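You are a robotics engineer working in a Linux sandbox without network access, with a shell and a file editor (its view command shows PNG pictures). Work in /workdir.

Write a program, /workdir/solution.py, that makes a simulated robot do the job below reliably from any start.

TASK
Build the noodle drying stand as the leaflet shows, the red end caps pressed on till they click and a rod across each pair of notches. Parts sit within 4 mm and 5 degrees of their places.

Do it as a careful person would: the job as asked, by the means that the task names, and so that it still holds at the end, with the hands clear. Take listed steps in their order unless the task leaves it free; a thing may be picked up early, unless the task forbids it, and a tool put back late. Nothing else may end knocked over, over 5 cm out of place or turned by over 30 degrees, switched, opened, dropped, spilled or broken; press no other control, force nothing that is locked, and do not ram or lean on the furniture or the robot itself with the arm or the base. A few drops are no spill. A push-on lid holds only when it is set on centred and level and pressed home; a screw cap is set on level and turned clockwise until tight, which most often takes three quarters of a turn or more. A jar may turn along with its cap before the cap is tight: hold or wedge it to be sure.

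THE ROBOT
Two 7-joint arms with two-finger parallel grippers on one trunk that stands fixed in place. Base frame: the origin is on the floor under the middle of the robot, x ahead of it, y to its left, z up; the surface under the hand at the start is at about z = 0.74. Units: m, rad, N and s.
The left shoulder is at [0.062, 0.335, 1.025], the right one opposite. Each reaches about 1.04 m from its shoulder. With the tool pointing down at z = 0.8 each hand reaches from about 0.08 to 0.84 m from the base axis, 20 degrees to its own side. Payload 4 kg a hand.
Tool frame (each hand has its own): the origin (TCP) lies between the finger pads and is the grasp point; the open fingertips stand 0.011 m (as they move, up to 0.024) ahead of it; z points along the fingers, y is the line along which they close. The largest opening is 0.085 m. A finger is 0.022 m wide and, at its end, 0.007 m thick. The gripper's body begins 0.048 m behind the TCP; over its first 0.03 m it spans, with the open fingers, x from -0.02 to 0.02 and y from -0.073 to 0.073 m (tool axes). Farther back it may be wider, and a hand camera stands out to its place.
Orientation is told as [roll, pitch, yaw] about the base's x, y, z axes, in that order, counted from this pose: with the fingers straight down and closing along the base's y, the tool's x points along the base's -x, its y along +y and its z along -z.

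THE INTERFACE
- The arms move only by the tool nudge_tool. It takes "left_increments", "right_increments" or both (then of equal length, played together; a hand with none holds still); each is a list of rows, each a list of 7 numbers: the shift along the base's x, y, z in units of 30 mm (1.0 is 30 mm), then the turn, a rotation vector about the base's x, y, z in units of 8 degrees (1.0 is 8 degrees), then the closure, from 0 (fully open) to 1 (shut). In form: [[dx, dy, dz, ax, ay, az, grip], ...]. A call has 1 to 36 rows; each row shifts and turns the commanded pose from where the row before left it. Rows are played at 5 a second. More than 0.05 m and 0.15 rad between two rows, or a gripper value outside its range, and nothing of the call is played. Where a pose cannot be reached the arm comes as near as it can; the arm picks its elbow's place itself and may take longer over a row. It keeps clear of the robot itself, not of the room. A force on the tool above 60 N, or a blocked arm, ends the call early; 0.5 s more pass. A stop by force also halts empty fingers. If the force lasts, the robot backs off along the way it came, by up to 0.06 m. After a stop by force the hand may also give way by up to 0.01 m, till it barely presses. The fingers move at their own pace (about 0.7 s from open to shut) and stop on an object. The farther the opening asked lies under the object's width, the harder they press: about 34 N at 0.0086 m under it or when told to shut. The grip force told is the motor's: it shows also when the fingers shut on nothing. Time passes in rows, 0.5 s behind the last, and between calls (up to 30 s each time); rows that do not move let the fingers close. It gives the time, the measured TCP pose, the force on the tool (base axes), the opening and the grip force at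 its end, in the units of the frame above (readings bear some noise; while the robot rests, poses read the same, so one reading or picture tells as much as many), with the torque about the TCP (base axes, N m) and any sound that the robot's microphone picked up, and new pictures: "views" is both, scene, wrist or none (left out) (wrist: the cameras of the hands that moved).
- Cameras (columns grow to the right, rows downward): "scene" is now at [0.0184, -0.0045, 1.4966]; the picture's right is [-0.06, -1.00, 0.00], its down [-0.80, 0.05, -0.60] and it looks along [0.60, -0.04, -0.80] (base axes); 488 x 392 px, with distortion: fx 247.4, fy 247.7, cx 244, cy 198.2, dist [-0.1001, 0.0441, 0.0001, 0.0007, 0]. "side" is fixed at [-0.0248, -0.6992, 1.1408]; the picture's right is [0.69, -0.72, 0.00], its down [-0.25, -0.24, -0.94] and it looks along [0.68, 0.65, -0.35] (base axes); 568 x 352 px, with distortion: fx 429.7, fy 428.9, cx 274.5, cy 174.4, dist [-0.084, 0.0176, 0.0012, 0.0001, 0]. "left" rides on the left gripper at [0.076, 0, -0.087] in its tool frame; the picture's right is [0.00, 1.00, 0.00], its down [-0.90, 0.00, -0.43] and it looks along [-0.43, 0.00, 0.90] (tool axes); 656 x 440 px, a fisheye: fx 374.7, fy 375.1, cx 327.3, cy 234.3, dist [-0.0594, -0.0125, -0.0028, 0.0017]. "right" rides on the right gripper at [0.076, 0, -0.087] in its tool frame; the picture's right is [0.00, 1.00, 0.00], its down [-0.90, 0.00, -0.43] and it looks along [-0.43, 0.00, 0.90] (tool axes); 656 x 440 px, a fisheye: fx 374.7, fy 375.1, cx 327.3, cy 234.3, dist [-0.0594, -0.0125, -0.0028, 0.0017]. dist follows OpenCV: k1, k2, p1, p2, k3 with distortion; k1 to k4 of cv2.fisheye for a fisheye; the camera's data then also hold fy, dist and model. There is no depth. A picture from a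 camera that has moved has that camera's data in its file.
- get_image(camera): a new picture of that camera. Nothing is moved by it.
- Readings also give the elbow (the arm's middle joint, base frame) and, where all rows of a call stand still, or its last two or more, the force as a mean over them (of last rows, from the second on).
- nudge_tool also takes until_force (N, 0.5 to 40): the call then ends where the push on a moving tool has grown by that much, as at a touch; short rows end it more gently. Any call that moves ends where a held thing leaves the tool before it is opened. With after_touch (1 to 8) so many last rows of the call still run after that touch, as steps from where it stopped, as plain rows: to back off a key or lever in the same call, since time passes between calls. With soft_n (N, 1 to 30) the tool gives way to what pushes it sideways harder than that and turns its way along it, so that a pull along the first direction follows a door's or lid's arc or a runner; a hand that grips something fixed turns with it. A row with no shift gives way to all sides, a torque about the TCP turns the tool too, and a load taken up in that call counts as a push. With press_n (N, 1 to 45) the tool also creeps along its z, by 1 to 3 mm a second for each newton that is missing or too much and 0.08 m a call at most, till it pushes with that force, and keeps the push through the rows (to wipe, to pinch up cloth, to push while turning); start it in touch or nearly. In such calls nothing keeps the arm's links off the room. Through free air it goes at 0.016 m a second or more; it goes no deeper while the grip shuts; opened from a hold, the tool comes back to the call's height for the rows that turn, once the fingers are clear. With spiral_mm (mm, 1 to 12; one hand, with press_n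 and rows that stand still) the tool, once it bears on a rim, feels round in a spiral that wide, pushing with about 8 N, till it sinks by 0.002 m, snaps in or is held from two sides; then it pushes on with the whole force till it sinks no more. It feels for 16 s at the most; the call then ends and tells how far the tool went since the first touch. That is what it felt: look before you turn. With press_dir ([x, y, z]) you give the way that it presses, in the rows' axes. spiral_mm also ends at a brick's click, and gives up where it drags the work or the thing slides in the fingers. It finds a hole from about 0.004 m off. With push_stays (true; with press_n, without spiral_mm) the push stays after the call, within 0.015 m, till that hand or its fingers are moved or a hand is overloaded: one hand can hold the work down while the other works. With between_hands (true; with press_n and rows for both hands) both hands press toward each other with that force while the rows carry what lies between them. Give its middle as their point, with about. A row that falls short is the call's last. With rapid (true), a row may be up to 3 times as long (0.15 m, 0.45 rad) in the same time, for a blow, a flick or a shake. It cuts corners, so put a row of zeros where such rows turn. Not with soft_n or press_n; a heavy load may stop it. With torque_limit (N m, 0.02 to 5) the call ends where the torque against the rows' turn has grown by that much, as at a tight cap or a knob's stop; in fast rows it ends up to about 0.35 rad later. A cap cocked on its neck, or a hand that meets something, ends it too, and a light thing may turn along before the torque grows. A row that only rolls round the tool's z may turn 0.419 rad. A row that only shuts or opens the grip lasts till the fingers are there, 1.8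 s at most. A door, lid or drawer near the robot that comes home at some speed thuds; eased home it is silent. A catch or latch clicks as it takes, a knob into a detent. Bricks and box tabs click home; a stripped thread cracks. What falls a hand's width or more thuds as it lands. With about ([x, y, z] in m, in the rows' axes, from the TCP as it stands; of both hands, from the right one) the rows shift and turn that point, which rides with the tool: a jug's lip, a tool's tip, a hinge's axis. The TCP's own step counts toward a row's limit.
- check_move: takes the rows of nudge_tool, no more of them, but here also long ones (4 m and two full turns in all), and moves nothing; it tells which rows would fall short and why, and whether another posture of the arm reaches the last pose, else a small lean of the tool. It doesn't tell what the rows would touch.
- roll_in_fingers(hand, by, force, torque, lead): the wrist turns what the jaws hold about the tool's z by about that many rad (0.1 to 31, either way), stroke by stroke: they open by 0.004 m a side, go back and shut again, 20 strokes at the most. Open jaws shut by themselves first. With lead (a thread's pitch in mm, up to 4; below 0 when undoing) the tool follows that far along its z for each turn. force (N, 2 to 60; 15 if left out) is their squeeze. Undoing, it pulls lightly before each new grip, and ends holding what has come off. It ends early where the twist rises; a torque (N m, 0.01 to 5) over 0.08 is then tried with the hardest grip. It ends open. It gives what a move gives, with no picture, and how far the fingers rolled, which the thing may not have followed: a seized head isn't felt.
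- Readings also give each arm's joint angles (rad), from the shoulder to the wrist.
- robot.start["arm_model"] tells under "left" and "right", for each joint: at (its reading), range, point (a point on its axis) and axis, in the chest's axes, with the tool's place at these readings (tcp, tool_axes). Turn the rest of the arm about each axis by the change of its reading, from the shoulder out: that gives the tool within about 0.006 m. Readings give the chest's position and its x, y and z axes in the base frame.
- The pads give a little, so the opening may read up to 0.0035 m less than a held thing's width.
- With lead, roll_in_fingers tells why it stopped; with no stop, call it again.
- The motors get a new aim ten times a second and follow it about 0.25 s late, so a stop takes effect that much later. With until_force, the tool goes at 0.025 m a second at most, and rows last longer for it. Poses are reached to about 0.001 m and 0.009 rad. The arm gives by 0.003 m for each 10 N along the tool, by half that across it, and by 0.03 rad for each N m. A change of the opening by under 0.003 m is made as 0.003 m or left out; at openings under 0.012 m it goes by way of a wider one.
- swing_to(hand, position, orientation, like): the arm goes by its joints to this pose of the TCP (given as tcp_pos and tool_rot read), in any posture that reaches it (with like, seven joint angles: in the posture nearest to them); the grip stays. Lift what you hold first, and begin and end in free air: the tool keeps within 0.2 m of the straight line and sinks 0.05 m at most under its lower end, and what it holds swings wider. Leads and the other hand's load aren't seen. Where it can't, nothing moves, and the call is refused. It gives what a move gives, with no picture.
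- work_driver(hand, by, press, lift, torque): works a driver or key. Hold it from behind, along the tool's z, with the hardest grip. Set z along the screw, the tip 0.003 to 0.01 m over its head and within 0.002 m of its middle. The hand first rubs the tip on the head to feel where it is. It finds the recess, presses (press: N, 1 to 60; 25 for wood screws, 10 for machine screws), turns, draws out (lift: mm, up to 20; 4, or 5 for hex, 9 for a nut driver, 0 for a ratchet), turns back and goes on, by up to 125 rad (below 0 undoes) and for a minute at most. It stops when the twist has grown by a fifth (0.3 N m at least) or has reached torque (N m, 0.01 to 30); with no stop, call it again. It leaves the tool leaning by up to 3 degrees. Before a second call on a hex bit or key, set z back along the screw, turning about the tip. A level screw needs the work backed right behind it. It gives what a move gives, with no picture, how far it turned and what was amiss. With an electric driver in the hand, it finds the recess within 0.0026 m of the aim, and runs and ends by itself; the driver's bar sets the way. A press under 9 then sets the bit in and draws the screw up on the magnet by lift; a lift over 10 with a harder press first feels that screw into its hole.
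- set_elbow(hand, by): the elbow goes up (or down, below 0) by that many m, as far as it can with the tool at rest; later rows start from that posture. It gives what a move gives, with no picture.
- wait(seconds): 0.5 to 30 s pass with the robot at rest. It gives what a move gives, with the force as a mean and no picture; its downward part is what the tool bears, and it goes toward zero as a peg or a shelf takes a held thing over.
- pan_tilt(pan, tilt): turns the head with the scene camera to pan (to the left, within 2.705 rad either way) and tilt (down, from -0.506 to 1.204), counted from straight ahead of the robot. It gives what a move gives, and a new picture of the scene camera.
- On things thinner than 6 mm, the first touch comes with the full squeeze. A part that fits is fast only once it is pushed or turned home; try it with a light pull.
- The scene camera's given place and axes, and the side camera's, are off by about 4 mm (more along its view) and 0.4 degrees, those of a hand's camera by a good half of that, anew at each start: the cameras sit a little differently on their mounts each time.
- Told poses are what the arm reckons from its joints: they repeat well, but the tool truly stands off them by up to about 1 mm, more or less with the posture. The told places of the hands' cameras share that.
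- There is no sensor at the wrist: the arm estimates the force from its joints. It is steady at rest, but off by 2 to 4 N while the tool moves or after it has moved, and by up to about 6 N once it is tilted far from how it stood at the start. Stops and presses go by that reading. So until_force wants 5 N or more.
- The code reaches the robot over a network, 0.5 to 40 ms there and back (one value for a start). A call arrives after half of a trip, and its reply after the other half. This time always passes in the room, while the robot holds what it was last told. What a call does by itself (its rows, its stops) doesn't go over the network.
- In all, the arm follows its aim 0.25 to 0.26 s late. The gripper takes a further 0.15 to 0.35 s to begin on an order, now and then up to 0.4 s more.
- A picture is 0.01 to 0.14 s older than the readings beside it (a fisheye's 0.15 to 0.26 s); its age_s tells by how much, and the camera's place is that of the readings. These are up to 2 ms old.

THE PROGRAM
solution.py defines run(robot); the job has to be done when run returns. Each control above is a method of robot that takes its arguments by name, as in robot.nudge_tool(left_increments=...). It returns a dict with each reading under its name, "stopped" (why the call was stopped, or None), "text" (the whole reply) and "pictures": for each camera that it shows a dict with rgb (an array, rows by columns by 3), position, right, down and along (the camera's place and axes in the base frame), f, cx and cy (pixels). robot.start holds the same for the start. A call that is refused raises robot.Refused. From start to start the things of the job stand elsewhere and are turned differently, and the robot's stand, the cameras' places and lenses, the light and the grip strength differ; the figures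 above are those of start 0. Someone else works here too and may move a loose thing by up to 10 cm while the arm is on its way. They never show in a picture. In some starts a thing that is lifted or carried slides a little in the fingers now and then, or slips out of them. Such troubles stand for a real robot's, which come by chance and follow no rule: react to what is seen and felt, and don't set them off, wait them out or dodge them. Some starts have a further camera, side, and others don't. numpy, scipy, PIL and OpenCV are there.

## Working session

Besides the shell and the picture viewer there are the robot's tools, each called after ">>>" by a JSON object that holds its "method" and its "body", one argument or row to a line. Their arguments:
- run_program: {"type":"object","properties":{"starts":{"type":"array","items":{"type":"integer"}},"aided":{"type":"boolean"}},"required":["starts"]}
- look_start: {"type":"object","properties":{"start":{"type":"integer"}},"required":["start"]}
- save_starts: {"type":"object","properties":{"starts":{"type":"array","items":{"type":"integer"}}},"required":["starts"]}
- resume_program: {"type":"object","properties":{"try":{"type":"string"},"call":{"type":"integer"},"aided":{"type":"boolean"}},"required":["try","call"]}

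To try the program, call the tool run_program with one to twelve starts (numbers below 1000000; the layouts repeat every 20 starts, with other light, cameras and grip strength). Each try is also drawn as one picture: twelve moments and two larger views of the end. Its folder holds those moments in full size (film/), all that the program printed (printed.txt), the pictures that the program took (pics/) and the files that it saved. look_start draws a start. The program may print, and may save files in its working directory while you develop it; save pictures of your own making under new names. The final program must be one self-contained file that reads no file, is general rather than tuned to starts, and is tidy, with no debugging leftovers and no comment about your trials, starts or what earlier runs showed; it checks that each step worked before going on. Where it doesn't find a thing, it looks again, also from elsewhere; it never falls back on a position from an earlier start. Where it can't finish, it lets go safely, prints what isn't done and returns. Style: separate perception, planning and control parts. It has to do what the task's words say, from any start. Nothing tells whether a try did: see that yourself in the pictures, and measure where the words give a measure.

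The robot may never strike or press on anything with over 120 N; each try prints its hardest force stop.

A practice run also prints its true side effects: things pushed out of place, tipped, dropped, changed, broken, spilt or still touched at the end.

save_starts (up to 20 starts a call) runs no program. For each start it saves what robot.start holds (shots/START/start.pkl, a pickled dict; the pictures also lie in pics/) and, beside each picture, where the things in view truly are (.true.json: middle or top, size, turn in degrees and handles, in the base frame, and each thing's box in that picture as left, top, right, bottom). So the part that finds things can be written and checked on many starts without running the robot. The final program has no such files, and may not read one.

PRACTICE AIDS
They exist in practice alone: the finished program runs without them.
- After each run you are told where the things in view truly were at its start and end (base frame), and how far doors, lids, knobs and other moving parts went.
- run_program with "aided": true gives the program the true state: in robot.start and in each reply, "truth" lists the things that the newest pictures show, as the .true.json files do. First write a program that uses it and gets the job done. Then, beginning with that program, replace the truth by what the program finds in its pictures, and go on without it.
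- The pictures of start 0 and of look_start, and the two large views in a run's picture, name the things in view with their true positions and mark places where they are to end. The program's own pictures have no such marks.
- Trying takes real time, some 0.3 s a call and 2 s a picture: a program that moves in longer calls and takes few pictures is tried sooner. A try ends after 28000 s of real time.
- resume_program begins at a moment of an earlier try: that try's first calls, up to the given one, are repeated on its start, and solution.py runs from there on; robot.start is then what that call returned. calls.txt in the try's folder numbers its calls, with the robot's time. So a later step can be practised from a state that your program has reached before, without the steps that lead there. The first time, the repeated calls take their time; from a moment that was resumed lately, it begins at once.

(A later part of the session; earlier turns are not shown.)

```bash
cd /workdir; cat src/1_geometry.py; cat src/4_control.py
```

```text
"""Build the noodle drying stand: posts, rails, clicked caps, rods.

The file has five parts: geometry, perception, planning, control and the job.
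Units are m, rad and N; poses are in the robot's base frame unless told otherwise.
"""
import functools
import itertools

import cv2
import numpy as np
from scipy.spatial import Delaunay, cKDTree
from scipy.spatial.transform import Rotation

# =============================================================================
# Geometry: poses, solids and the shapes of the kit and of the hand
# =============================================================================

X, Y, UP = np.eye(3)
FINGERS_DOWN = np.diag([-1.0, 1.0, -1.0])
SIDE = {"left": 1, "right": -1}
FULL_OPENING = 0.085
NOMINAL_TABLE = 0.74
RACK_TOP = NOMINAL_TABLE + 0.032    # a standing post is hidden up to here by its rack or by the base

BASE_SIZE = np.array([0.160, 0.284, 0.030])
HOLE_X, HOLE_Y, HOLE_RADIUS, HOLE_DEPTH = 0.060, 0.122, 0.0082, 0.025
POST_LENGTH, POST_RADIUS = 0.183, 0.008
PIN_LENGTH, PIN_RADIUS, PIN_TIP_RADIUS = 0.033, 0.005, 0.0025
RAIL_LENGTH, RAIL_WIDTH, RAIL_HEIGHT = 0.276, 0.022, 0.020
NOTCHES = np.arange(-2.5, 3) * 0.036
NOTCH_WIDTH, NOTCH_DEPTH = 0.014, 0.008
CAP_LENGTH, CAP_RADIUS, CAP_ROUNDING = 0.022, 0.011, 0.005
ROD_LENGTH, ROD_RADIUS = 0.190, 0.006
LEAFLET_WIDTH, LEAFLET_HEIGHT, LEAFLET_LEAN = 0.420, 0.297, 0.436


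def unit(v):
    return v / (np.linalg.norm(v, axis=-1, keepdims=True) + 1e-12)


def turn(vector):
    """The rotation matrix of a rotation vector."""
    return Rotation.from_rotvec(vector).as_matrix()


def turn_vector(matrix):
    return Rotation.from_matrix(matrix).as_rotvec()


def wrap(angle):
    return (angle + np.pi) % (2 * np.pi) - np.pi


def heading(angle):
    return np.array([np.cos(angle), np.sin(angle), 0.0])


def axes_along(z, x=UP):
    """Axes with the given z, and with x as near to the given x as it can be."""
    z = unit(np.asarray(z, float))
    y = np.cross(z, x)
    y = unit(y if np.linalg.norm(y) > 1e-6 else np.cross(z, X))
    return np.column_stack([np.cross(y, z), y, z])


def tool_axes(lean, yaw):
    """Fingers down, turned about the vertical by yaw, then leant by a level rotation vector."""
    return turn(lean) @ turn(yaw * UP) @ FINGERS_DOWN


def lean_and_yaw(axes):
    """The inverse of tool_axes."""
    hinge = np.cross(-UP, axes[:, 2])
    lean = unit(hinge) * np.arctan2(np.linalg.norm(hinge), -axes[2, 2])
    level = turn(-lean) @ axes @ FINGERS_DOWN
    return lean, np.arctan2(level[1, 0], level[0, 0])


class Pose:
    """A place p and axes R (as columns)."""

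    def __init__(self, p=(0, 0, 0), R=np.eye(3)):
        self.p, self.R = np.array(p, float), np.array(R, float)

    def __matmul__(self, other):
        return Pose(self.map(other.p), self.R @ other.R)

    @property
    def axis(self):
        return self.R[:, 2]

    def inverse(self):
        return Pose(-self.p @ self.R, self.R.T)

    def map(self, points):
        return np.asarray(points) @ self.R.T + self.p

    def unmap(self, points):
        return (np.asarray(points) - self.p) @ self.R

    def shifted(self, vector):
        return Pose(self.p + vector, self.R)

    def spun(self, vector):
        """Turned about its own axes."""
        return Pose(self.p, self.R @ turn(vector))


class Solid:
    """A box, or a cylinder along its z, given by its half sizes."""

    def __init__(self, pose, half, is_round=False):
        self.pose, self.half, self.is_round = pose, np.array(half, float), is_round

    def placed(self, pose):
        return Solid(pose @ self.pose, self.half, self.is_round)

    def distance(self, points):
        """Signed distance from each point to the surface."""
        q = self.pose.unmap(points)
        if self.is_round:
            parts = [np.hypot(q[:, 0], q[:, 1]) - self.half[0], np.abs(q[:, 2]) - self.half[2]]
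        else:
            parts = [np.abs(q[:, i]) - self.half[i] for i in range(3)]
        outside = np.sqrt(sum(np.maximum(d, 0) ** 2 for d in parts))
        return outside + np.minimum(functools.reduce(np.maximum, parts), 0)

    def hides(self, eye, points, margin=0.0):
        """Whether the solid, grown by margin, lies between the eye and each point."""
        start = self.pose.unmap(eye)
        ray = self.pose.unmap(points) - start + 1e-12
        half = self.half + margin
        low, high = (-half - start) / ray, (half - start) / ray
        enter, leave = np.minimum(low, high), np.maximum(low, high)
        if self.is_round:
            a, b = ray[:, 0] ** 2 + ray[:, 1] ** 2, ray[:, :2] @ start[:2]
            root = np.sqrt(np.maximum(b * b - a * (start[:2] @ start[:2] - half[0] ** 2), 0))
            enter[:, 0], leave[:, 0] = (-b - root) / a, (-b + root) / a
        return np.maximum(enter.max(1), 0) < np.minimum(leave.min(1), 1)

    def skin(self, step):
        """Points on the surface, about step apart."""
        ticks = [np.linspace(-h, h, int(np.ceil(2 * h / step)) + 1) for h in self.half]
        grid = np.stack(np.meshgrid(*ticks, indexing="ij"), -1).reshape(-1, 3)
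        grid = grid[(np.abs(grid) > self.half - 1e-9).any(1)]
        if self.is_round:
            radial = grid[:, :2]
            grid[:, :2] = unit(radial) * np.abs(radial).max(1, keepdims=True)
        return self.pose.map(grid)


def box(xs, ys, zs):
    bounds = np.sort([xs, ys, zs], axis=1)
    return Solid(Pose(bounds.mean(1)), np.diff(bounds)[:, 0] / 2)


def cylinder(radius, z0, z1):
    return Solid(Pose((0, 0, (z0 + z1) / 2)), (radius, radius, (z1 - z0) / 2), True)


def both(size):
    return -size / 2, size / 2


def rail_teeth():
    """The stretches along a rail that are not cut by a notch."""
    cuts = np.add.outer(NOTCHES, both(NOTCH_WIDTH)).ravel()
    return np.r_[-RAIL_LENGTH / 2, cuts, RAIL_LENGTH / 2].reshape(-1, 2)


SHOULDER = POST_LENGTH / 2 - PIN_LENGTH
NOTCH_FLOOR = RAIL_HEIGHT / 2 - NOTCH_DEPTH

# A part's z runs along its length, towards a post's pin and a cap's closed end.
# A rail's notches open towards its x. The leaflet stands on its origin and leans to its x.
SOLIDS = {
    "base": [box(*map(both, BASE_SIZE))],
    "post": [cylinder(POST_RADIUS, -POST_LENGTH / 2, SHOULDER),
             cylinder(PIN_RADIUS, SHOULDER, POST_LENGTH / 2)],
    "rail": [box((-RAIL_HEIGHT / 2, NOTCH_FLOOR), both(RAIL_WIDTH), both(RAIL_LENGTH))]
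    + [box(both(RAIL_HEIGHT), both(RAIL_WIDTH), tooth) for tooth in rail_teeth()],
    "cap": [cylinder(CAP_RADIUS, *both(CAP_LENGTH))],
    "rod": [cylinder(ROD_RADIUS, *both(ROD_LENGTH))],
    "leaflet": [box((0, 0.003), both(LEAFLET_WIDTH), (0, LEAFLET_HEIGHT))
                .placed(Pose(R=turn(LEAFLET_LEAN * Y)))],
}
THICKNESS = {"post": 2 * POST_RADIUS, "rail": RAIL_WIDTH, "cap": 2 * CAP_RADIUS, "rod": 2 * ROD_RADIUS}
LENGTH = {"post": POST_LENGTH, "rail": RAIL_LENGTH, "cap": CAP_LENGTH, "rod": ROD_LENGTH}


def seats():
    """Where each part belongs, in the base's own frame, in the leaflet's order."""
    foot = BASE_SIZE[2] / 2 - HOLE_DEPTH
    rail = foot + POST_LENGTH - PIN_LENGTH + RAIL_HEIGHT / 2
    corners = [(x, y) for y in (HOLE_Y, -HOLE_Y) for x in (HOLE_X, -HOLE_X)]
    return {
        "post": [Pose((x, y, foot + POST_LENGTH / 2)) for x, y in corners],
        "rail": [Pose((x, 0, rail), axes_along(Y)) for x in (HOLE_X, -HOLE_X)],
        "cap": [Pose((x, y, rail + (RAIL_HEIGHT + CAP_LENGTH) / 2)) for x, y in corners],
        "rod": [Pose((0, y, rail + NOTCH_FLOOR + ROD_RADIUS), axes_along(X)) for y in NOTCHES],
    }


SEATS = seats()
ORDER = [(kind, number) for kind in SEATS for number in range(len(SEATS[kind]))]


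class Body:
    """A thing of a known kind at a pose. A base also has the seats, (kind, number), that are filled."""

    def __init__(self, kind, pose, filled=()):
        self.kind, self.pose, self.filled = kind, pose, tuple(filled)

    def at(self, pose):
        return Body(self.kind, pose, self.filled)

    def without(self, seat):
        return Body(self.kind, self.pose, [other for other in self.filled if other != seat])

    def including(self, seat):
        return Body(self.kind, self.pose, self.without(seat).filled + (seat,))

    def seated(self, seat):
        """The part that belongs in a seat of this base."""
        return Body(seat[0], self.pose @ SEATS[seat[0]][seat[1]])

    def pieces(self):
        return [Body(self.kind, self.pose)] + [self.seated(seat) for seat in self.filled]

    def solids(self):
        return [solid.placed(piece.pose) for piece in self.pieces() for solid in SOLIDS[piece.kind]]

    def distance(self, points):
        return np.min([solid.distance(points) for solid in self.solids()], axis=0)


def solids_of(bodies):
    return [solid for body in bodies for solid in body.solids()]


# The hand in its tool frame, as (solid, spacing of its test points).
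HAND_BODY = [
    (box(both(0.060), both(0.084), (-0.100, -0.046)), 0.010),
    (cylinder(0.040, -0.250, -0.100), 0.016),
    (cylinder(0.050, -0.360, -0.250), 0.024),
    (box((0.030, 0.097), both(0.040), (-0.115, -0.082)), 0.010),
    (box((0.030, 0.075), both(0.094), (-0.170, -0.115)), 0.014),
    (box((-0.060, -0.030), both(0.030), (-0.118, -0.082)), 0.012),
]
FINGER_WIDTH = 0.022
CAMERA_PLACE, CAMERA_AIM = np.array([0.076, 0, -0.087]), np.array([-0.34, 0, 0.94])


def fingertip(opening):
    """How far ahead of the TCP the fingers end."""
    return 0.024 - 0.013 * (opening / FULL_OPENING) ** 3


def finger_solids(opening_mm):
    gap, tip = opening_mm / 2000, fingertip(opening_mm / 1000)
    return [solid for s in (1, -1) for solid in (
        (box(both(FINGER_WIDTH), (s * gap, s * (gap + 0.007)), (tip - 0.006, tip)), 0.004),
        (box(both(FINGER_WIDTH), (s * gap, s * (gap + 0.013)), (tip - 0.036, tip - 0.006)), 0.005),
        (box(both(0.040), (s * gap, s * (gap + 0.032)), (tip - 0.054, tip - 0.036)), 0.007),
        (box(both(0.040), (s * max(gap, 0.014), s * (gap + 0.040)), (-0.050, tip - 0.054)), 0.008),
        (box(both(0.040), (s * 0.040, s * max(0.068, gap + 0.032)), (-0.095, -0.050)), 0.010),
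    )]


@functools.lru_cache(None)
def hand_points(opening_mm):
    """Points on the hand, and for each the margin that its spacing calls for."""
    skins = [(solid.skin(step), step) for solid, step in HAND_BODY + finger_solids(opening_mm)]
    margins = [np.full(len(skin), max(0.7 * step - 0.0035, 0)) for skin, step in skins]
    return np.vstack([skin for skin, _ in skins]), np.concatenate(margins)


@functools.lru_cache(None)
def part_points(kind):
    return np.vstack([solid.skin(0.008) for solid in SOLIDS[kind]])


def millimetres(width):
    return int(round(width * 1000))



# =============================================================================
# Control: one arm with its fingers and its camera
# =============================================================================

SHIFT_UNIT, TURN_UNIT, MOST_ROWS = 0.03, np.radians(8), 36
FEELING_STRIDE = (0.003, 0.02)
TOUCH_FORCE, LIFT_FORCE = 7.0, 25.0
PARKED_JOINTS = [-0.8, 0.55, -0.6, 1.3, 0.3, 1.4, 1.9]


class Mishap(Exception):
    """A step did not go as planned, so that things have to be looked at anew."""


class Arm:
    """Moves one hand, and keeps track of what it holds (load: a body in the tool's frame)."""

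    def __init__(self, robot, hand):
        self.robot, self.hand, self.side = robot, hand, SIDE[hand]
        self.chain = Chain(robot.start, hand)
        self.reading = robot.start
        self.opening, self.load, self.clicked = FULL_OPENING, None, False
        self.mount, self.table_colour = np.zeros(6), None
        self.home = Pose((0.50, 0.53 * self.side, 1.10), tool_axes(np.zeros(3), self.side * np.pi / 2))

    @property
    def tool(self):
        axes = Rotation.from_euler("xyz", self.reading[self.hand + "_tool_rot"]).as_matrix() @ FINGERS_DOWN
        return Pose(self.reading[self.hand + "_tcp_pos"], axes)

    @property
    def posture(self):
        return Posture(self.chain, self.tool, self.reading[self.hand + "_joint angles"])

    @property
    def width(self):
        return self.reading[self.hand + "_grip_width"]

    @property
    def twisted(self):
        """Whether the shoulder has wound itself up or flipped over."""
        joints = self.posture.joints
        return joints[1] < 0 or np.abs(joints[[0, 2, 4]]).max() > 2.2

    def note(self, reading):
        self.reading = reading
        self.clicked |= any(line.startswith("heard") and ("snap" in line or "click" in line)
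                            for line in reading["text"].splitlines())
        if self.load and self.width < THICKNESS[self.load.kind] - 0.006:
            kind, self.load = self.load.kind, None
            raise Mishap(f"a {kind} slipped out of the fingers")

    def play(self, poses, **how):
        """Lead the tool through the poses. Tells whether it was stopped on the way."""
        closure = float(np.clip(1 - self.opening / FULL_OPENING, 0, 1))
        steps = [pose_error(a, b) / np.repeat((SHIFT_UNIT, TURN_UNIT), 3) for a, b in zip([self.tool] + poses, poses)]
        rows = [[*map(float, step), closure] for step in steps]
        for i in range(0, len(rows), MOST_ROWS):
            self.note(self.robot.nudge_tool(**{self.hand + "_increments": rows[i:i + MOST_ROWS]}, **how))
            if self.reading["stopped"]:
                return True
        return False

    def move(self, poses):
        """Follow the poses through free air and come to rest at the last."""
        for _ in range(3):
            if self.play(poses + poses[-1:]):
                raise Mishap("the arm was stopped: " + self.reading["stopped"])
            if (pose_gaps(self.tool, poses[-1]) < (0.002, 0.02)).all():
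                return
            poses = sweep(self.tool, poses[-1])
        if (pose_gaps(self.tool, poses[-1]) > (0.005, 0.05)).any():
            raise Mishap("the arm fell short of a pose")

    def go(self, goal):
        self.move(sweep(self.tool, goal))

    def shift(self, vector):
        self.go(self.tool.shifted(vector))

    def feel(self, goal, force=TOUCH_FORCE):
        """Go slowly to the goal, but stop at a touch. Tells how far from it the tool ends."""
        self.play(sweep(self.tool, goal, stride=FEELING_STRIDE), until_force=force)
        return np.linalg.norm(goal.p - self.tool.p)

    def press(self, force, shift=np.zeros(3)):
        """Push down with a force, and meanwhile slide by the shift."""
        way = sweep(self.tool, self.tool.shifted(shift), stride=FEELING_STRIDE)
        self.play([self.tool] * 7 + way, press_n=force, press_dir=[0, 0, -1])

    def grip(self, opening):
        if opening != self.opening:
            self.opening = opening
            self.play([self.tool] * 2)

    def rest(self, seconds):
        self.note(self.robot.wait(seconds=seconds))

    def unwind(self):
        """Bring the joints into their usual posture at the home pose."""
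        angles = Rotation.from_matrix(self.home.R @ FINGERS_DOWN).as_euler("xyz")
        try:
            self.note(self.robot.swing_to(hand=self.hand, position=self.home.p.tolist(),
                                          orientation=angles.tolist(), like=PARKED_JOINTS))
        except self.robot.Refused:
            print(f"The {self.hand} arm keeps its posture.")

    def look(self):
        picture = self.robot.get_image(camera=self.hand)["pictures"][self.hand]
        return self.develop(View(picture, self.tool, self.width))

    def develop(self, view):
        """Give a view what is known of its camera."""
        if self.table_colour is not None:
            view.materials = materials(view.rgb, self.table_colour)
        return view.remount(self.mount)
```

```bash
cd /workdir; sed -n 1,440p src/2_perception.py
```

```text
# =============================================================================
# Perception: cameras, fitting the shapes' edges to pictures, finding things
# =============================================================================

EDGE_CONTRAST = 0.030       # least change of colour per pixel, over the brightness, at an edge
DARK_FRINGE = 0.0003        # the width of a cap's border that is too dark to show red
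GOOD_FIT, SURE_FIT = 0.6, 0.75      # shares of a body's visible edges that the pictures show

# How far a fitted pose may stray from the expected one: shifts, then turns.
LYING_FLAT = np.array([0.01, 0.01, 0.0004, 0.003, 0.003, 0.1])          # about the room's axes
LYING_ANYHOW = np.array([0.01, 0.01, 0.01, 0.1, 0.1, 0.1])
UNDISTURBED = np.array([0.004, 0.004, 0.0006, 0.006, 0.006, 0.03])
SEATED = np.array([0.003, 0.003, 0.0015, 0.01, 0.01, 0.02])
AS_GRASPED = np.array([0.002, 0.0015, 0.0002, 0.004, 0.008, 0.004])     # about the tool's axes
SLID = np.array([0.004, 0.0015, 0.004, 0.004, 0.05, 0.004])
MOUNT_ERROR = np.array([0.002, 0.002, 0.003, 0.004, 0.004, 0.004])
ARM_ERROR = np.array([0.0004, 0.0004, 0.0004, 0.001, 0.001, 0.001])
TABLE_ERROR, TABLE_AS_TOLD = 0.01, 0.0003       # the latter once the table is seen to be about as high as told
SEAT_TOLERANCE = {"post": (0.004, 0.06), "rail": (0.004, 0.04), "cap": (0.005, 0.1), "rod": (0.003, 0.06)}

CAP_LEVELS = (0, 0.03, 0.015, 0.175)    # heights over the table on which caps are looked for
MATERIAL = {"post": "tan", "rail": "brown", "cap": "red", "rod": "pale"}
BARREL = {"post": POST_LENGTH - PIN_LENGTH, "rail": RAIL_LENGTH, "rod": ROD_LENGTH}     # lengths of even thickness


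class View:
    """A picture with its camera. A hand's picture also has that hand's pose and opening."""

    def __init__(self, picture, tool=None, opening=0.0):
        u, _, vt = np.linalg.svd(np.column_stack([picture[k] for k in ("right", "down", "along")]))
        self.told = self.pose = Pose(picture["position"], u @ vt)
        self.focal = np.array([picture["f"], picture.get("fy", picture["f"])])
        self.centre = np.array([picture["cx"], picture["cy"]])
        self.dist = np.r_[picture.get("dist", []), np.zeros(5)]
        self.fisheye = picture.get("model") == "fisheye"
        self.rgb = cv2.GaussianBlur(np.asarray(picture["rgb"], np.float32), (0, 0), 0.6)
        self.tool, self.opening = tool, opening
        self.materials = {}

    def remount(self, error):
        """Correct the camera's told pose by a shift and a turn about its own axes."""
        self.pose = self.told @ Pose(error[:3], turn(error[3:6]))
        for stale in ("unblocked", "segments"):
            self.__dict__.pop(stale, None)
        return self

    def project(self, points):
        q, k = self.pose.unmap(points), self.dist
        x, y, z = q[..., 0], q[..., 1], q[..., 2]
        if self.fisheye:
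            r = np.hypot(x, y) + 1e-12
            t = np.minimum(np.arctan2(r, z), 1.3)
            scale = t * np.polyval([k[3], k[2], k[1], k[0], 1], t * t) / r
            u, v = x * scale, y * scale
        else:
            x, y = x / np.maximum(z, 1e-3), y / np.maximum(z, 1e-3)
            r2 = x * x + y * y
            scale = np.polyval([k[4], k[1], k[0], 1], r2)
            u = x * scale + 2 * k[2] * x * y + k[3] * (r2 + 2 * x * x)
            v = y * scale + 2 * k[3] * x * y + k[2] * (r2 + 2 * y * y)
        return np.stack([u, v], -1) * self.focal + self.centre

    def in_frame(self, pixels, border=3):
        size = np.array(self.rgb.shape[1::-1])
        return ((pixels > border) & (pixels < size - 1 - border)).all(-1)

    def sample(self, pixels, image=None):
        """The picture's values at a two-dimensional array of pixel places."""
        pixels = np.clip(pixels, -9999, 9999).astype(np.float32)
        return cv2.remap(self.rgb if image is None else image, pixels[..., 0], pixels[..., 1],
                         cv2.INTER_LINEAR, borderMode=cv2.BORDER_REPLICATE)

    def hidden(self, points, solids, margin):
        """Which of the points lie behind one of the solids."""
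        hidden = np.zeros(len(points), bool)
        if len(points) and len(solids):
            rays = unit(points - self.pose.p)
            centres = np.array([solid.pose.p for solid in solids]) - self.pose.p
            radii = np.linalg.norm([solid.half for solid in solids], axis=1) + margin
            misses = (centres ** 2).sum(1) - (rays @ centres.T).max(0) ** 2
            for solid in itertools.compress(solids, misses < radii ** 2):
                hidden |= solid.hides(self.pose.p, points, margin)
        return hidden

    def redness(self):
        """A picture in which a cap's outline shows but its shading does not."""
        red, green = self.rgb[..., 0], self.rgb[..., 1]
        return np.dstack([200 * np.clip((red - green) / (red + green + 20), 0, 0.5), np.full_like(red, 100)])

    def gradient(self):
        """The relative change of the brightness per pixel, to the right and downward."""
        return np.dstack(np.gradient(np.log(cv2.GaussianBlur(self.rgb.mean(-1), (0, 0), 0.8) + 20))[::-1])

    def unblocked(self):
        """One where the hand's own fingers are not in the picture, else zero."""
        mask = np.ones(self.rgb.shape[:2], np.float32)
        for solid, _ in finger_solids(millimetres(self.opening)) if self.tool else ():
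            skin = self.tool.map(solid.skin(0.01))
            skin = skin[self.pose.unmap(skin)[:, 2] > 0.03]
            if len(skin) > 2:
                cv2.fillConvexPoly(mask, cv2.convexHull(self.project(skin).astype(np.int32)), 0)
        return cv2.erode(mask, np.ones((9, 9), np.uint8))

    def segments(self):
        """The picture's straight edges, each as the rays through its two ends."""
        u, v = np.meshgrid(np.arange(-480, 481), np.arange(-330, 331))
        flat = self.sample(self.project(self.pose.map(np.dstack([u, v, np.full(u.shape, self.focal[0])]))))
        grey = np.clip(110 * np.log((flat[..., 1:].mean(-1) + 30) / 30), 0, 255).astype(np.uint8)
        lines = cv2.createLineSegmentDetector(cv2.LSD_REFINE_STD, quant=1.0).detect(grey)[0]
        ends = (np.zeros(0) if lines is None else lines).reshape(-1, 2, 2) - (480, 330)
        rays = unit(np.dstack([ends, np.full((len(ends), 2), self.focal[0])])) @ self.pose.R.T
        return rays[np.linalg.norm(rays[:, 0] - rays[:, 1], axis=1) > 0.04]

    def between_fingers(self, points):
        return self.tool is not None and np.abs(self.tool.unmap(points)[:, 1]) < self.opening / 2 + 0.0015

    def shows(self, pixels):
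        free = self.sample(pixels.reshape(-1, pixels.shape[-2], 2), self.unblocked) > 0.99
        return self.in_frame(pixels) & free.reshape(pixels.shape[:-1])


# ---- the edges of the shapes: rows of (point, direction, whether it marks an end) ----

def line_edge(a, b, step=0.006, end=False):
    a, b = np.array(a, float), np.array(b, float)
    count = max(int(np.linalg.norm(b - a) / step), 1)
    points = a + np.outer((np.arange(count) + 0.5) / count, b - a)
    return np.c_[points, np.tile(unit(b - a), (count, 1)), np.full(count, end)]


def ring_edge(pose, radius, count=20, end=True):
    angles = np.linspace(0, 2 * np.pi, count, endpoint=False)
    spokes = np.c_[np.cos(angles), np.sin(angles), 0 * angles]
    return np.c_[pose.map(radius * spokes), np.cross(UP, spokes) @ pose.R.T, np.full(count, end)]


def loop_edge(corners, step, end=False):
    return np.vstack([line_edge(a, b, step, end) for a, b in zip(corners, np.roll(corners, -1, 0))])


def flank_edges(radius, z0, z1, eye, step=0.006):
    """The two lines along which a cylinder turns away from the eye."""
    middle = np.arctan2(eye[1], eye[0])
    spread = np.arccos(min(radius / np.hypot(eye[0], eye[1]), 1))
    flanks = [radius * heading(middle + s * spread) for s in (1, -1)]
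    return np.vstack([line_edge(f + z0 * UP, f + z1 * UP, step) for f in flanks])


@functools.lru_cache(None)
def cap_surface():
    """Points on a cap's rim and on its rounded end."""
    radius, bends = CAP_RADIUS - DARK_FRINGE, np.linspace(0, np.pi / 2, 6)
    rings = zip(np.r_[-CAP_LENGTH / 2, CAP_LENGTH / 2 - CAP_ROUNDING * (1 - np.sin(bends))],
                np.r_[radius, radius - CAP_ROUNDING * (1 - np.cos(bends))])
    return np.vstack([ring_edge(Pose(z * UP), r, 48)[:, :3] for z, r in rings])


def cap_outline(eye, count=40):
    """Evenly spaced points on a cap's outline as seen from the eye. Every other one counts as an end."""
    sight = Pose(eye, axes_along(-eye))
    seen = sight.unmap(cap_surface())
    flat = seen[:, :2] / seen[:, 2:]
    hull = cv2.convexHull(flat.astype(np.float32), returnPoints=False)[:, 0]
    hull = np.r_[hull, hull[0]]
    way = np.r_[0, np.cumsum(np.linalg.norm(np.diff(flat[hull], axis=0), axis=1))]
    marks = np.linspace(0, way[-1], count, endpoint=False)
    outline = np.column_stack([np.interp(marks, way, values) for values in np.c_[cap_surface(), flat][hull].T])
    directions = unit(np.roll(outline[:, 3:], -1, 0) - np.roll(outline[:, 3:], 1, 0)) @ sight.R.T[:2]
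    return np.c_[outline[:, :3], directions, np.arange(count) % 2]


SQUARE = np.array([(1, 1), (1, -1), (-1, -1), (-1, 1)])


@functools.lru_cache(None)
def fixed_edges(kind):
    if kind == "base":
        top = np.c_[SQUARE, np.ones(4)] * BASE_SIZE / 2
        holes = [ring_edge(Pose((x * HOLE_X, y * HOLE_Y, top[0, 2])), HOLE_RADIUS) for x, y in SQUARE]
        return np.vstack([loop_edge(top, 0.008), *holes])
    if kind == "leaflet":
        sheet = np.c_[np.zeros(4), SQUARE * (LEAFLET_WIDTH / 2, LEAFLET_HEIGHT / 2) + (0, LEAFLET_HEIGHT / 2)]
        return loop_edge(sheet @ turn(LEAFLET_LEAN * Y).T, 0.01)
    if kind == "rail":
        h, w, l = RAIL_HEIGHT / 2, RAIL_WIDTH / 2, RAIL_LENGTH / 2
        edges = [line_edge((-h, s * w, -l), (-h, s * w, l)) for s in (1, -1)]
        edges += [line_edge((h, s * w, a), (h, s * w, b)) for s in (1, -1) for a, b in rail_teeth()]
        edges += [line_edge((h, -w, z), (h, w, z), end=True) for z in rail_teeth().ravel()[1:-1]]
        for s in (1, -1):
            edges.append(loop_edge(np.c_[SQUARE * (h, w), np.full(4, s * l)], 0.004, True))
            edges += [ring_edge(Pose((x, 0, s * HOLE_Y), axes_along(X)), 0.0055, 12) for x in (h, -h)]
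        return np.vstack(edges)
    rings = {
        "post": [(-POST_LENGTH / 2, POST_RADIUS), (SHOULDER, POST_RADIUS), (POST_LENGTH / 2, PIN_TIP_RADIUS)],
        "rod": [(z, ROD_RADIUS) for z in both(ROD_LENGTH)],
    }
    return np.vstack([ring_edge(Pose(z * UP), radius) for z, radius in rings[kind]])


def edges_from(eye, piece):
    """A piece's fixed edges and its flanks as seen from the eye, in the room's frame."""
    eye = piece.pose.unmap(eye)
    edges = [cap_outline(eye) if piece.kind == "cap" else fixed_edges(piece.kind)]
    if piece.kind in ("post", "rod"):
        for solid in SOLIDS[piece.kind]:
            z0, z1 = solid.pose.p[2] - solid.half[2], solid.pose.p[2] + solid.half[2]
            edges.append(flank_edges(solid.half[0], z0 + 0.002, z1 - 0.003, eye, min(0.006, (z1 - z0) / 10)))
    edges = np.vstack(edges)
    edges = np.c_[piece.pose.map(edges[:, :3]), edges[:, 3:6] @ piece.pose.R.T, edges[:, 6]]
    return edges[edges[:, 2] > RACK_TOP] if piece.kind == "post" and is_upright(piece) else edges


def visible_edges(view, body, others):
    """The body's edge points that the view can see, with their directions and end marks."""
    edges = np.vstack([edges_from(view.pose.p, piece) for piece in body.pieces()])
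    edges = edges[np.abs((unit(edges[:, :3] - view.pose.p) * edges[:, 3:6]).sum(1)) < 0.9 + (edges[:, 6] == 0)]
    pixels = view.project(edges[:, :3])
    edges = edges[view.shows(pixels) | view.in_frame(pixels) & view.between_fingers(edges[:, :3])]
    if body.kind != "cap":
        edges = edges[~view.hidden(edges[:, :3], body.solids(), -0.0004)]
    edges = edges[~view.hidden(edges[:, :3], others, 0.0008)]
    return edges[:, :3], edges[:, 3:6], edges[:, 6] > 0


def edge_normals(view, points, directions):
    return unit(view.project(points + 0.001 * directions) - view.project(points))[:, ::-1] * (1, -1)


def edge_profiles(view, image, points, directions, offsets):
    """Each edge point's normal in the picture, and the image's change and level along that normal."""
    pixels, normals = view.project(points), edge_normals(view, points, directions)
    along = normals[:, ::-1] * (1, -1)
    steps = np.r_[offsets[0] - 1, offsets[0] - 0.5, offsets, offsets[-1] + 0.5, offsets[-1] + 1]
    places = pixels[:, None] + steps[:, None] * normals[:, None]
    colours = sum(view.sample(places + a * along[:, None], image) for a in (-1.5, 0, 1.5)) / 3
    change = np.linalg.norm(colours[:, 4:] - colours[:, :-4], axis=2) / 2
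    return normals, change, np.linalg.norm(colours[:, 2:-2], axis=2) + 40


class Matches:
    """For each visible edge point of a body, the picture's edge within reach (pixels) of it."""

    def __init__(self, view, body, others, reach):
        self.view = view
        self.points, directions, self.ends = visible_edges(view, body, others)
        self.found = np.zeros(len(self.points), bool)
        self.offsets = np.zeros(len(self.points))
        self.normals = np.zeros((len(self.points), 2))
        if not len(self.points):
            return
        steps = np.arange(-reach - 0.5, reach + 0.6, 0.5)
        image = view.redness if body.kind == "cap" else view.rgb
        self.normals, change, level = edge_profiles(view, image, self.points, directions, steps)
        before, here, after = change[:, :-2], change[:, 1:-1], change[:, 2:]
        contrast = here / level[:, 1:-1]
        peaks = (here >= before) & (here > after) & (contrast > EDGE_CONTRAST)
        merit = peaks * np.sqrt(contrast) * np.exp(-(steps[1:-1] / reach) ** 2)
        best = np.arange(len(merit)), merit.argmax(1)
        curve = np.minimum(before[best] + after[best] - 2 * here[best], -1e-6)
        self.found = peaks[best]
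        self.offsets = (steps[1:-1][best[1]] + 0.25 * (before[best] - after[best]) / curve) * self.found

    def hits(self):
        """Which points have their edge close by, once the whole picture is shifted to suit them."""
        normals = self.normals * self.found[:, None]
        shift = robust_step(normals, self.offsets, np.zeros(2), np.full(2, 0.7), 3.0)
        slack = 0.0005 * self.view.focal[0] / np.linalg.norm(self.points - self.view.pose.p, axis=1)
        return self.found & (np.abs(self.offsets - normals @ shift) < np.maximum(slack, 1.2))

    def slopes(self, frame):
        """How the offsets shrink as the body shifts along, and turns about, the frame's axes."""
        pixels = self.view.project(self.points)
        push = np.column_stack([((self.view.project(self.points + 1e-4 * a) - pixels) * self.normals).sum(1)
                                for a in np.eye(3)]) * self.found[:, None] / 1e-4
        return np.c_[push @ frame.R, np.cross(self.points - frame.p, push) @ frame.R]


def robust_step(slopes, offsets, so_far, leeway, reach):
    """The step that best removes the offsets, heedless of stray ones, with so_far + step in the leeway."""
    step = np.zeros(len(leeway))
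    for softness in (reach, reach / 2, reach / 3, reach / 3):
        weighted = slopes.T / (1 + ((offsets - slopes @ step) / softness) ** 2) ** 2
        step = np.linalg.solve(weighted @ slopes + np.diag(leeway ** -2.0),
                               weighted @ offsets - so_far / leeway ** 2)
    return step


class Fit:
    """A body at its fitted pose, and how well the pictures bear that out."""

    def __init__(self, body, views, others):
        self.body, self.pose = body, body.pose
        matches = [Matches(view, body, others, 3.0) for view in views]
        hits = np.concatenate([m.hits() for m in matches])
        ends = np.concatenate([m.ends for m in matches])
        self.count = len(hits)
        self.sides = hits[~ends].sum() / ((~ends).sum() + 1)
        self.ends = (hits[ends].sum() + 1.5) / (ends.sum() + 3)
        self.support = 0.6 * self.sides + 0.4 * self.ends

    @property
    def good(self):
        return self.support > GOOD_FIT and self.sides > 0.52 and self.ends > 0.4


def fit_body(body, views, others=(), leeway=UNDISTURBED, axes=np.eye(3), reaches=(6, 4, 2, 2)):
    """Shift and turn a body, within the leeway about the given axes, till its edges match."""
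    def moved(x):
        return Pose(body.pose.p + axes @ x[:3], turn(axes @ x[3:]) @ body.pose.R)

    x = np.zeros(6)
    for reach in reaches:
        start = moved(x)
        matches = [Matches(view, body.at(start), others, reach) for view in views]
        slopes = np.vstack([m.slopes(Pose(start.p, axes)) for m in matches])
        x = x + robust_step(slopes, np.concatenate([m.offsets for m in matches]), x, leeway, reach)
    return Fit(body.at(moved(x)), views, others)


def most_convincing(fits):
    """The fit that explains the most edges and claims the fewest that are not there. The first is favoured."""
    return max(fits, key=lambda fit: (fit.support - 0.5 + 0.03 * (fit is fits[0])) * fit.count, default=None)


def scan(body, views, others):
    """A long body, moved to where its edges are strongest: each end across and up, then all of it along."""
    def pairs(reach):
        return np.array(list(itertools.product(np.linspace(-reach, reach, 13), repeat=2)))

    across = unit(np.cross(body.pose.axis, UP))
    slides = np.repeat(np.linspace(-0.04, 0.04, 41)[:, None], 2, axis=1)
    length = LENGTH[body.kind]
    for way, shifts in ((across, pairs(0.012)), (body.pose.axis, slides), (UP, pairs(0.015)), (across, pairs(0.006))):
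        score = -50 * np.abs(shifts).sum(1)
        for view in views:
            points, directions, _ = visible_edges(view, body, others)
            if len(points):
                along = body.pose.unmap(points)[:, 2] / length
                places = points + (shifts @ [0.5 - along, 0.5 + along])[..., None] * way
                slopes = view.sample(view.project(places), view.gradient) * edge_normals(view, points, directions)
                score += ramp(np.abs(slopes.sum(-1)), 0.01, 0.06).sum(1)
        tail, head = shifts[score.argmax()]
        body = body.at(Pose(body.pose.p + (tail + head) / 2 * way,
                            axes_along(length * body.pose.axis + (head - tail) * way, body.pose.R[:, 0])))
    return body


# ---- coarse finding, on maps of level planes ----

class Plan:
    """A square grid on the table, about a centre."""

    def __init__(self, centre, radius, step):
        self.step, self.size = step, 2 * int(radius / step) + 1
        self.centre = np.array([centre[0], centre[1], 0])

    def points(self, z, angle=0.0):
        """The grid at a height, turned by the angle: rows run along that heading."""
        ticks = (np.arange(self.size) - self.size // 2) * self.step
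        return (self.centre + z * UP + ticks[None, :, None] * heading(angle)
                + ticks[:, None, None] * heading(angle + np.pi / 2))

    def turned(self, image, angle):
        """A map made on the unturned grid, as on the grid turned by the angle."""
        warp = cv2.getRotationMatrix2D((self.size // 2, self.size // 2), np.degrees(angle), 1)
        return cv2.warpAffine(image, warp, (self.size, self.size))

    def place(self, row, column, z, angle=0.0):
        u, v = (column - self.size // 2) * self.step, (row - self.size // 2) * self.step
        return self.centre + z * UP + u * heading(angle) + v * heading(angle + np.pi / 2)

    def mean(self, image, length, width):
        return cv2.blur(image, tuple(2 * int(d / self.step / 2) + 1 for d in (length, width)))

    def peaks(self, score, spacing, least, most):
        """(score, row, column) of the highest separate peaks."""
        tops = score >= cv2.dilate(score, np.ones((2 * int(spacing / self.step) + 1,) * 2, np.uint8))
        rows, columns = np.nonzero(tops & (score > least))
        return sorted(zip(score[rows, columns], rows, columns), reverse=True)[:most]


def ramp(value, low, high):
    return np.clip((value - low) / (high - low), 0, 1).astype(np.float32)


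def colour_map(view, points):
    """The view's colours at a grid of points, and where it shows them."""
    pixels = view.project(points)
    return view.sample(pixels), view.shows(pixels)


def table_colour(views, base):
    """The table's colour, as the views' camera sees it to both sides of the base."""
    grid = Plan(base.p, 0.3, 0.005).points(base.p[2] - BASE_SIZE[2] / 2)
    outside = np.abs(base.unmap(grid)[..., :2]) - BASE_SIZE[:2] / 2
    beside = (outside[..., 0] < 0) & (outside[..., 1] > 0.02)
    maps = [colour_map(view, grid) for view in views]
    colours = np.vstack([colours[shown & beside] for colours, shown in maps])
    low, high = np.percentile(colours[:, 0], (20, 50))
    return np.median(colours[(colours[:, 0] >= low) & (colours[:, 0] <= high)], axis=0)


def materials(rgb, table):
    """How much each pixel looks like each material, by its colour against the table's."""
    bright, green, blue = np.moveaxis(np.log((rgb + 4) / (table + 4)), -1, 0)
    red, blue = bright - green, blue - green
    wood = np.maximum(ramp(bright, -0.1, 0.1) * ramp(-blue, 0.07, 0.14), ramp(bright, 0.6, 0.7) * (blue < 0))
    coloured = ramp(np.hypot(red, blue), 0.25, 0.3) * ramp(np.maximum(bright, green), 0.1, 0.3)
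    pale = ramp(bright, 0.4, 0.6) * ramp(-red, 0.0, 0.03) * ramp(-blue, 0.01, 0.05)
    slopes = np.linalg.norm([np.gradient(c) for c in np.moveaxis(np.log(rgb + 30), -1, 0)], axis=(0, 1))
    return {
        "edge": ramp(cv2.dilate(slopes, np.ones((3, 3))), 0.02, 0.12),
        "pale": pale,
        "tan": wood * (1 - pale) * (red < 0.35),
        "brown": wood * ramp(red, 0.05, 0.1) * (red < 0.35),
        "red": ramp(red, 0.35, 0.55) * ramp(-blue, -0.45, -0.3) * ramp(bright, -1.0, -0.7),
        "white": ramp(green, 0.5, 0.7) * ramp(blue - red, 0.1, 0.2),
        "thing": np.maximum(wood, coloured),
    }


def share(views, points, material, blockers=()):
    """For a grid of points, the share of the views showing them that see the material there."""
    pixels = [view.project(points) for view in views]
    shown = np.array([view.shows(p) for view, p in zip(views, pixels)])
    seen = shown * np.array([view.sample(p, view.materials[material]) for view, p in zip(views, pixels)])
    if blockers:
        where = seen.sum(0) > 1
        shown[:, where] &= ~np.array([view.hidden(points[where], blockers, 0) for view in views])
    return ((shown * seen).sum(0) / np.maximum(shown.sum(0), 2)).astype(np.float32)


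def shading_slopes(views, points):
    """On a grid of points, the views' mean change of brightness from row to row and column to column."""
    total = count = 0
```

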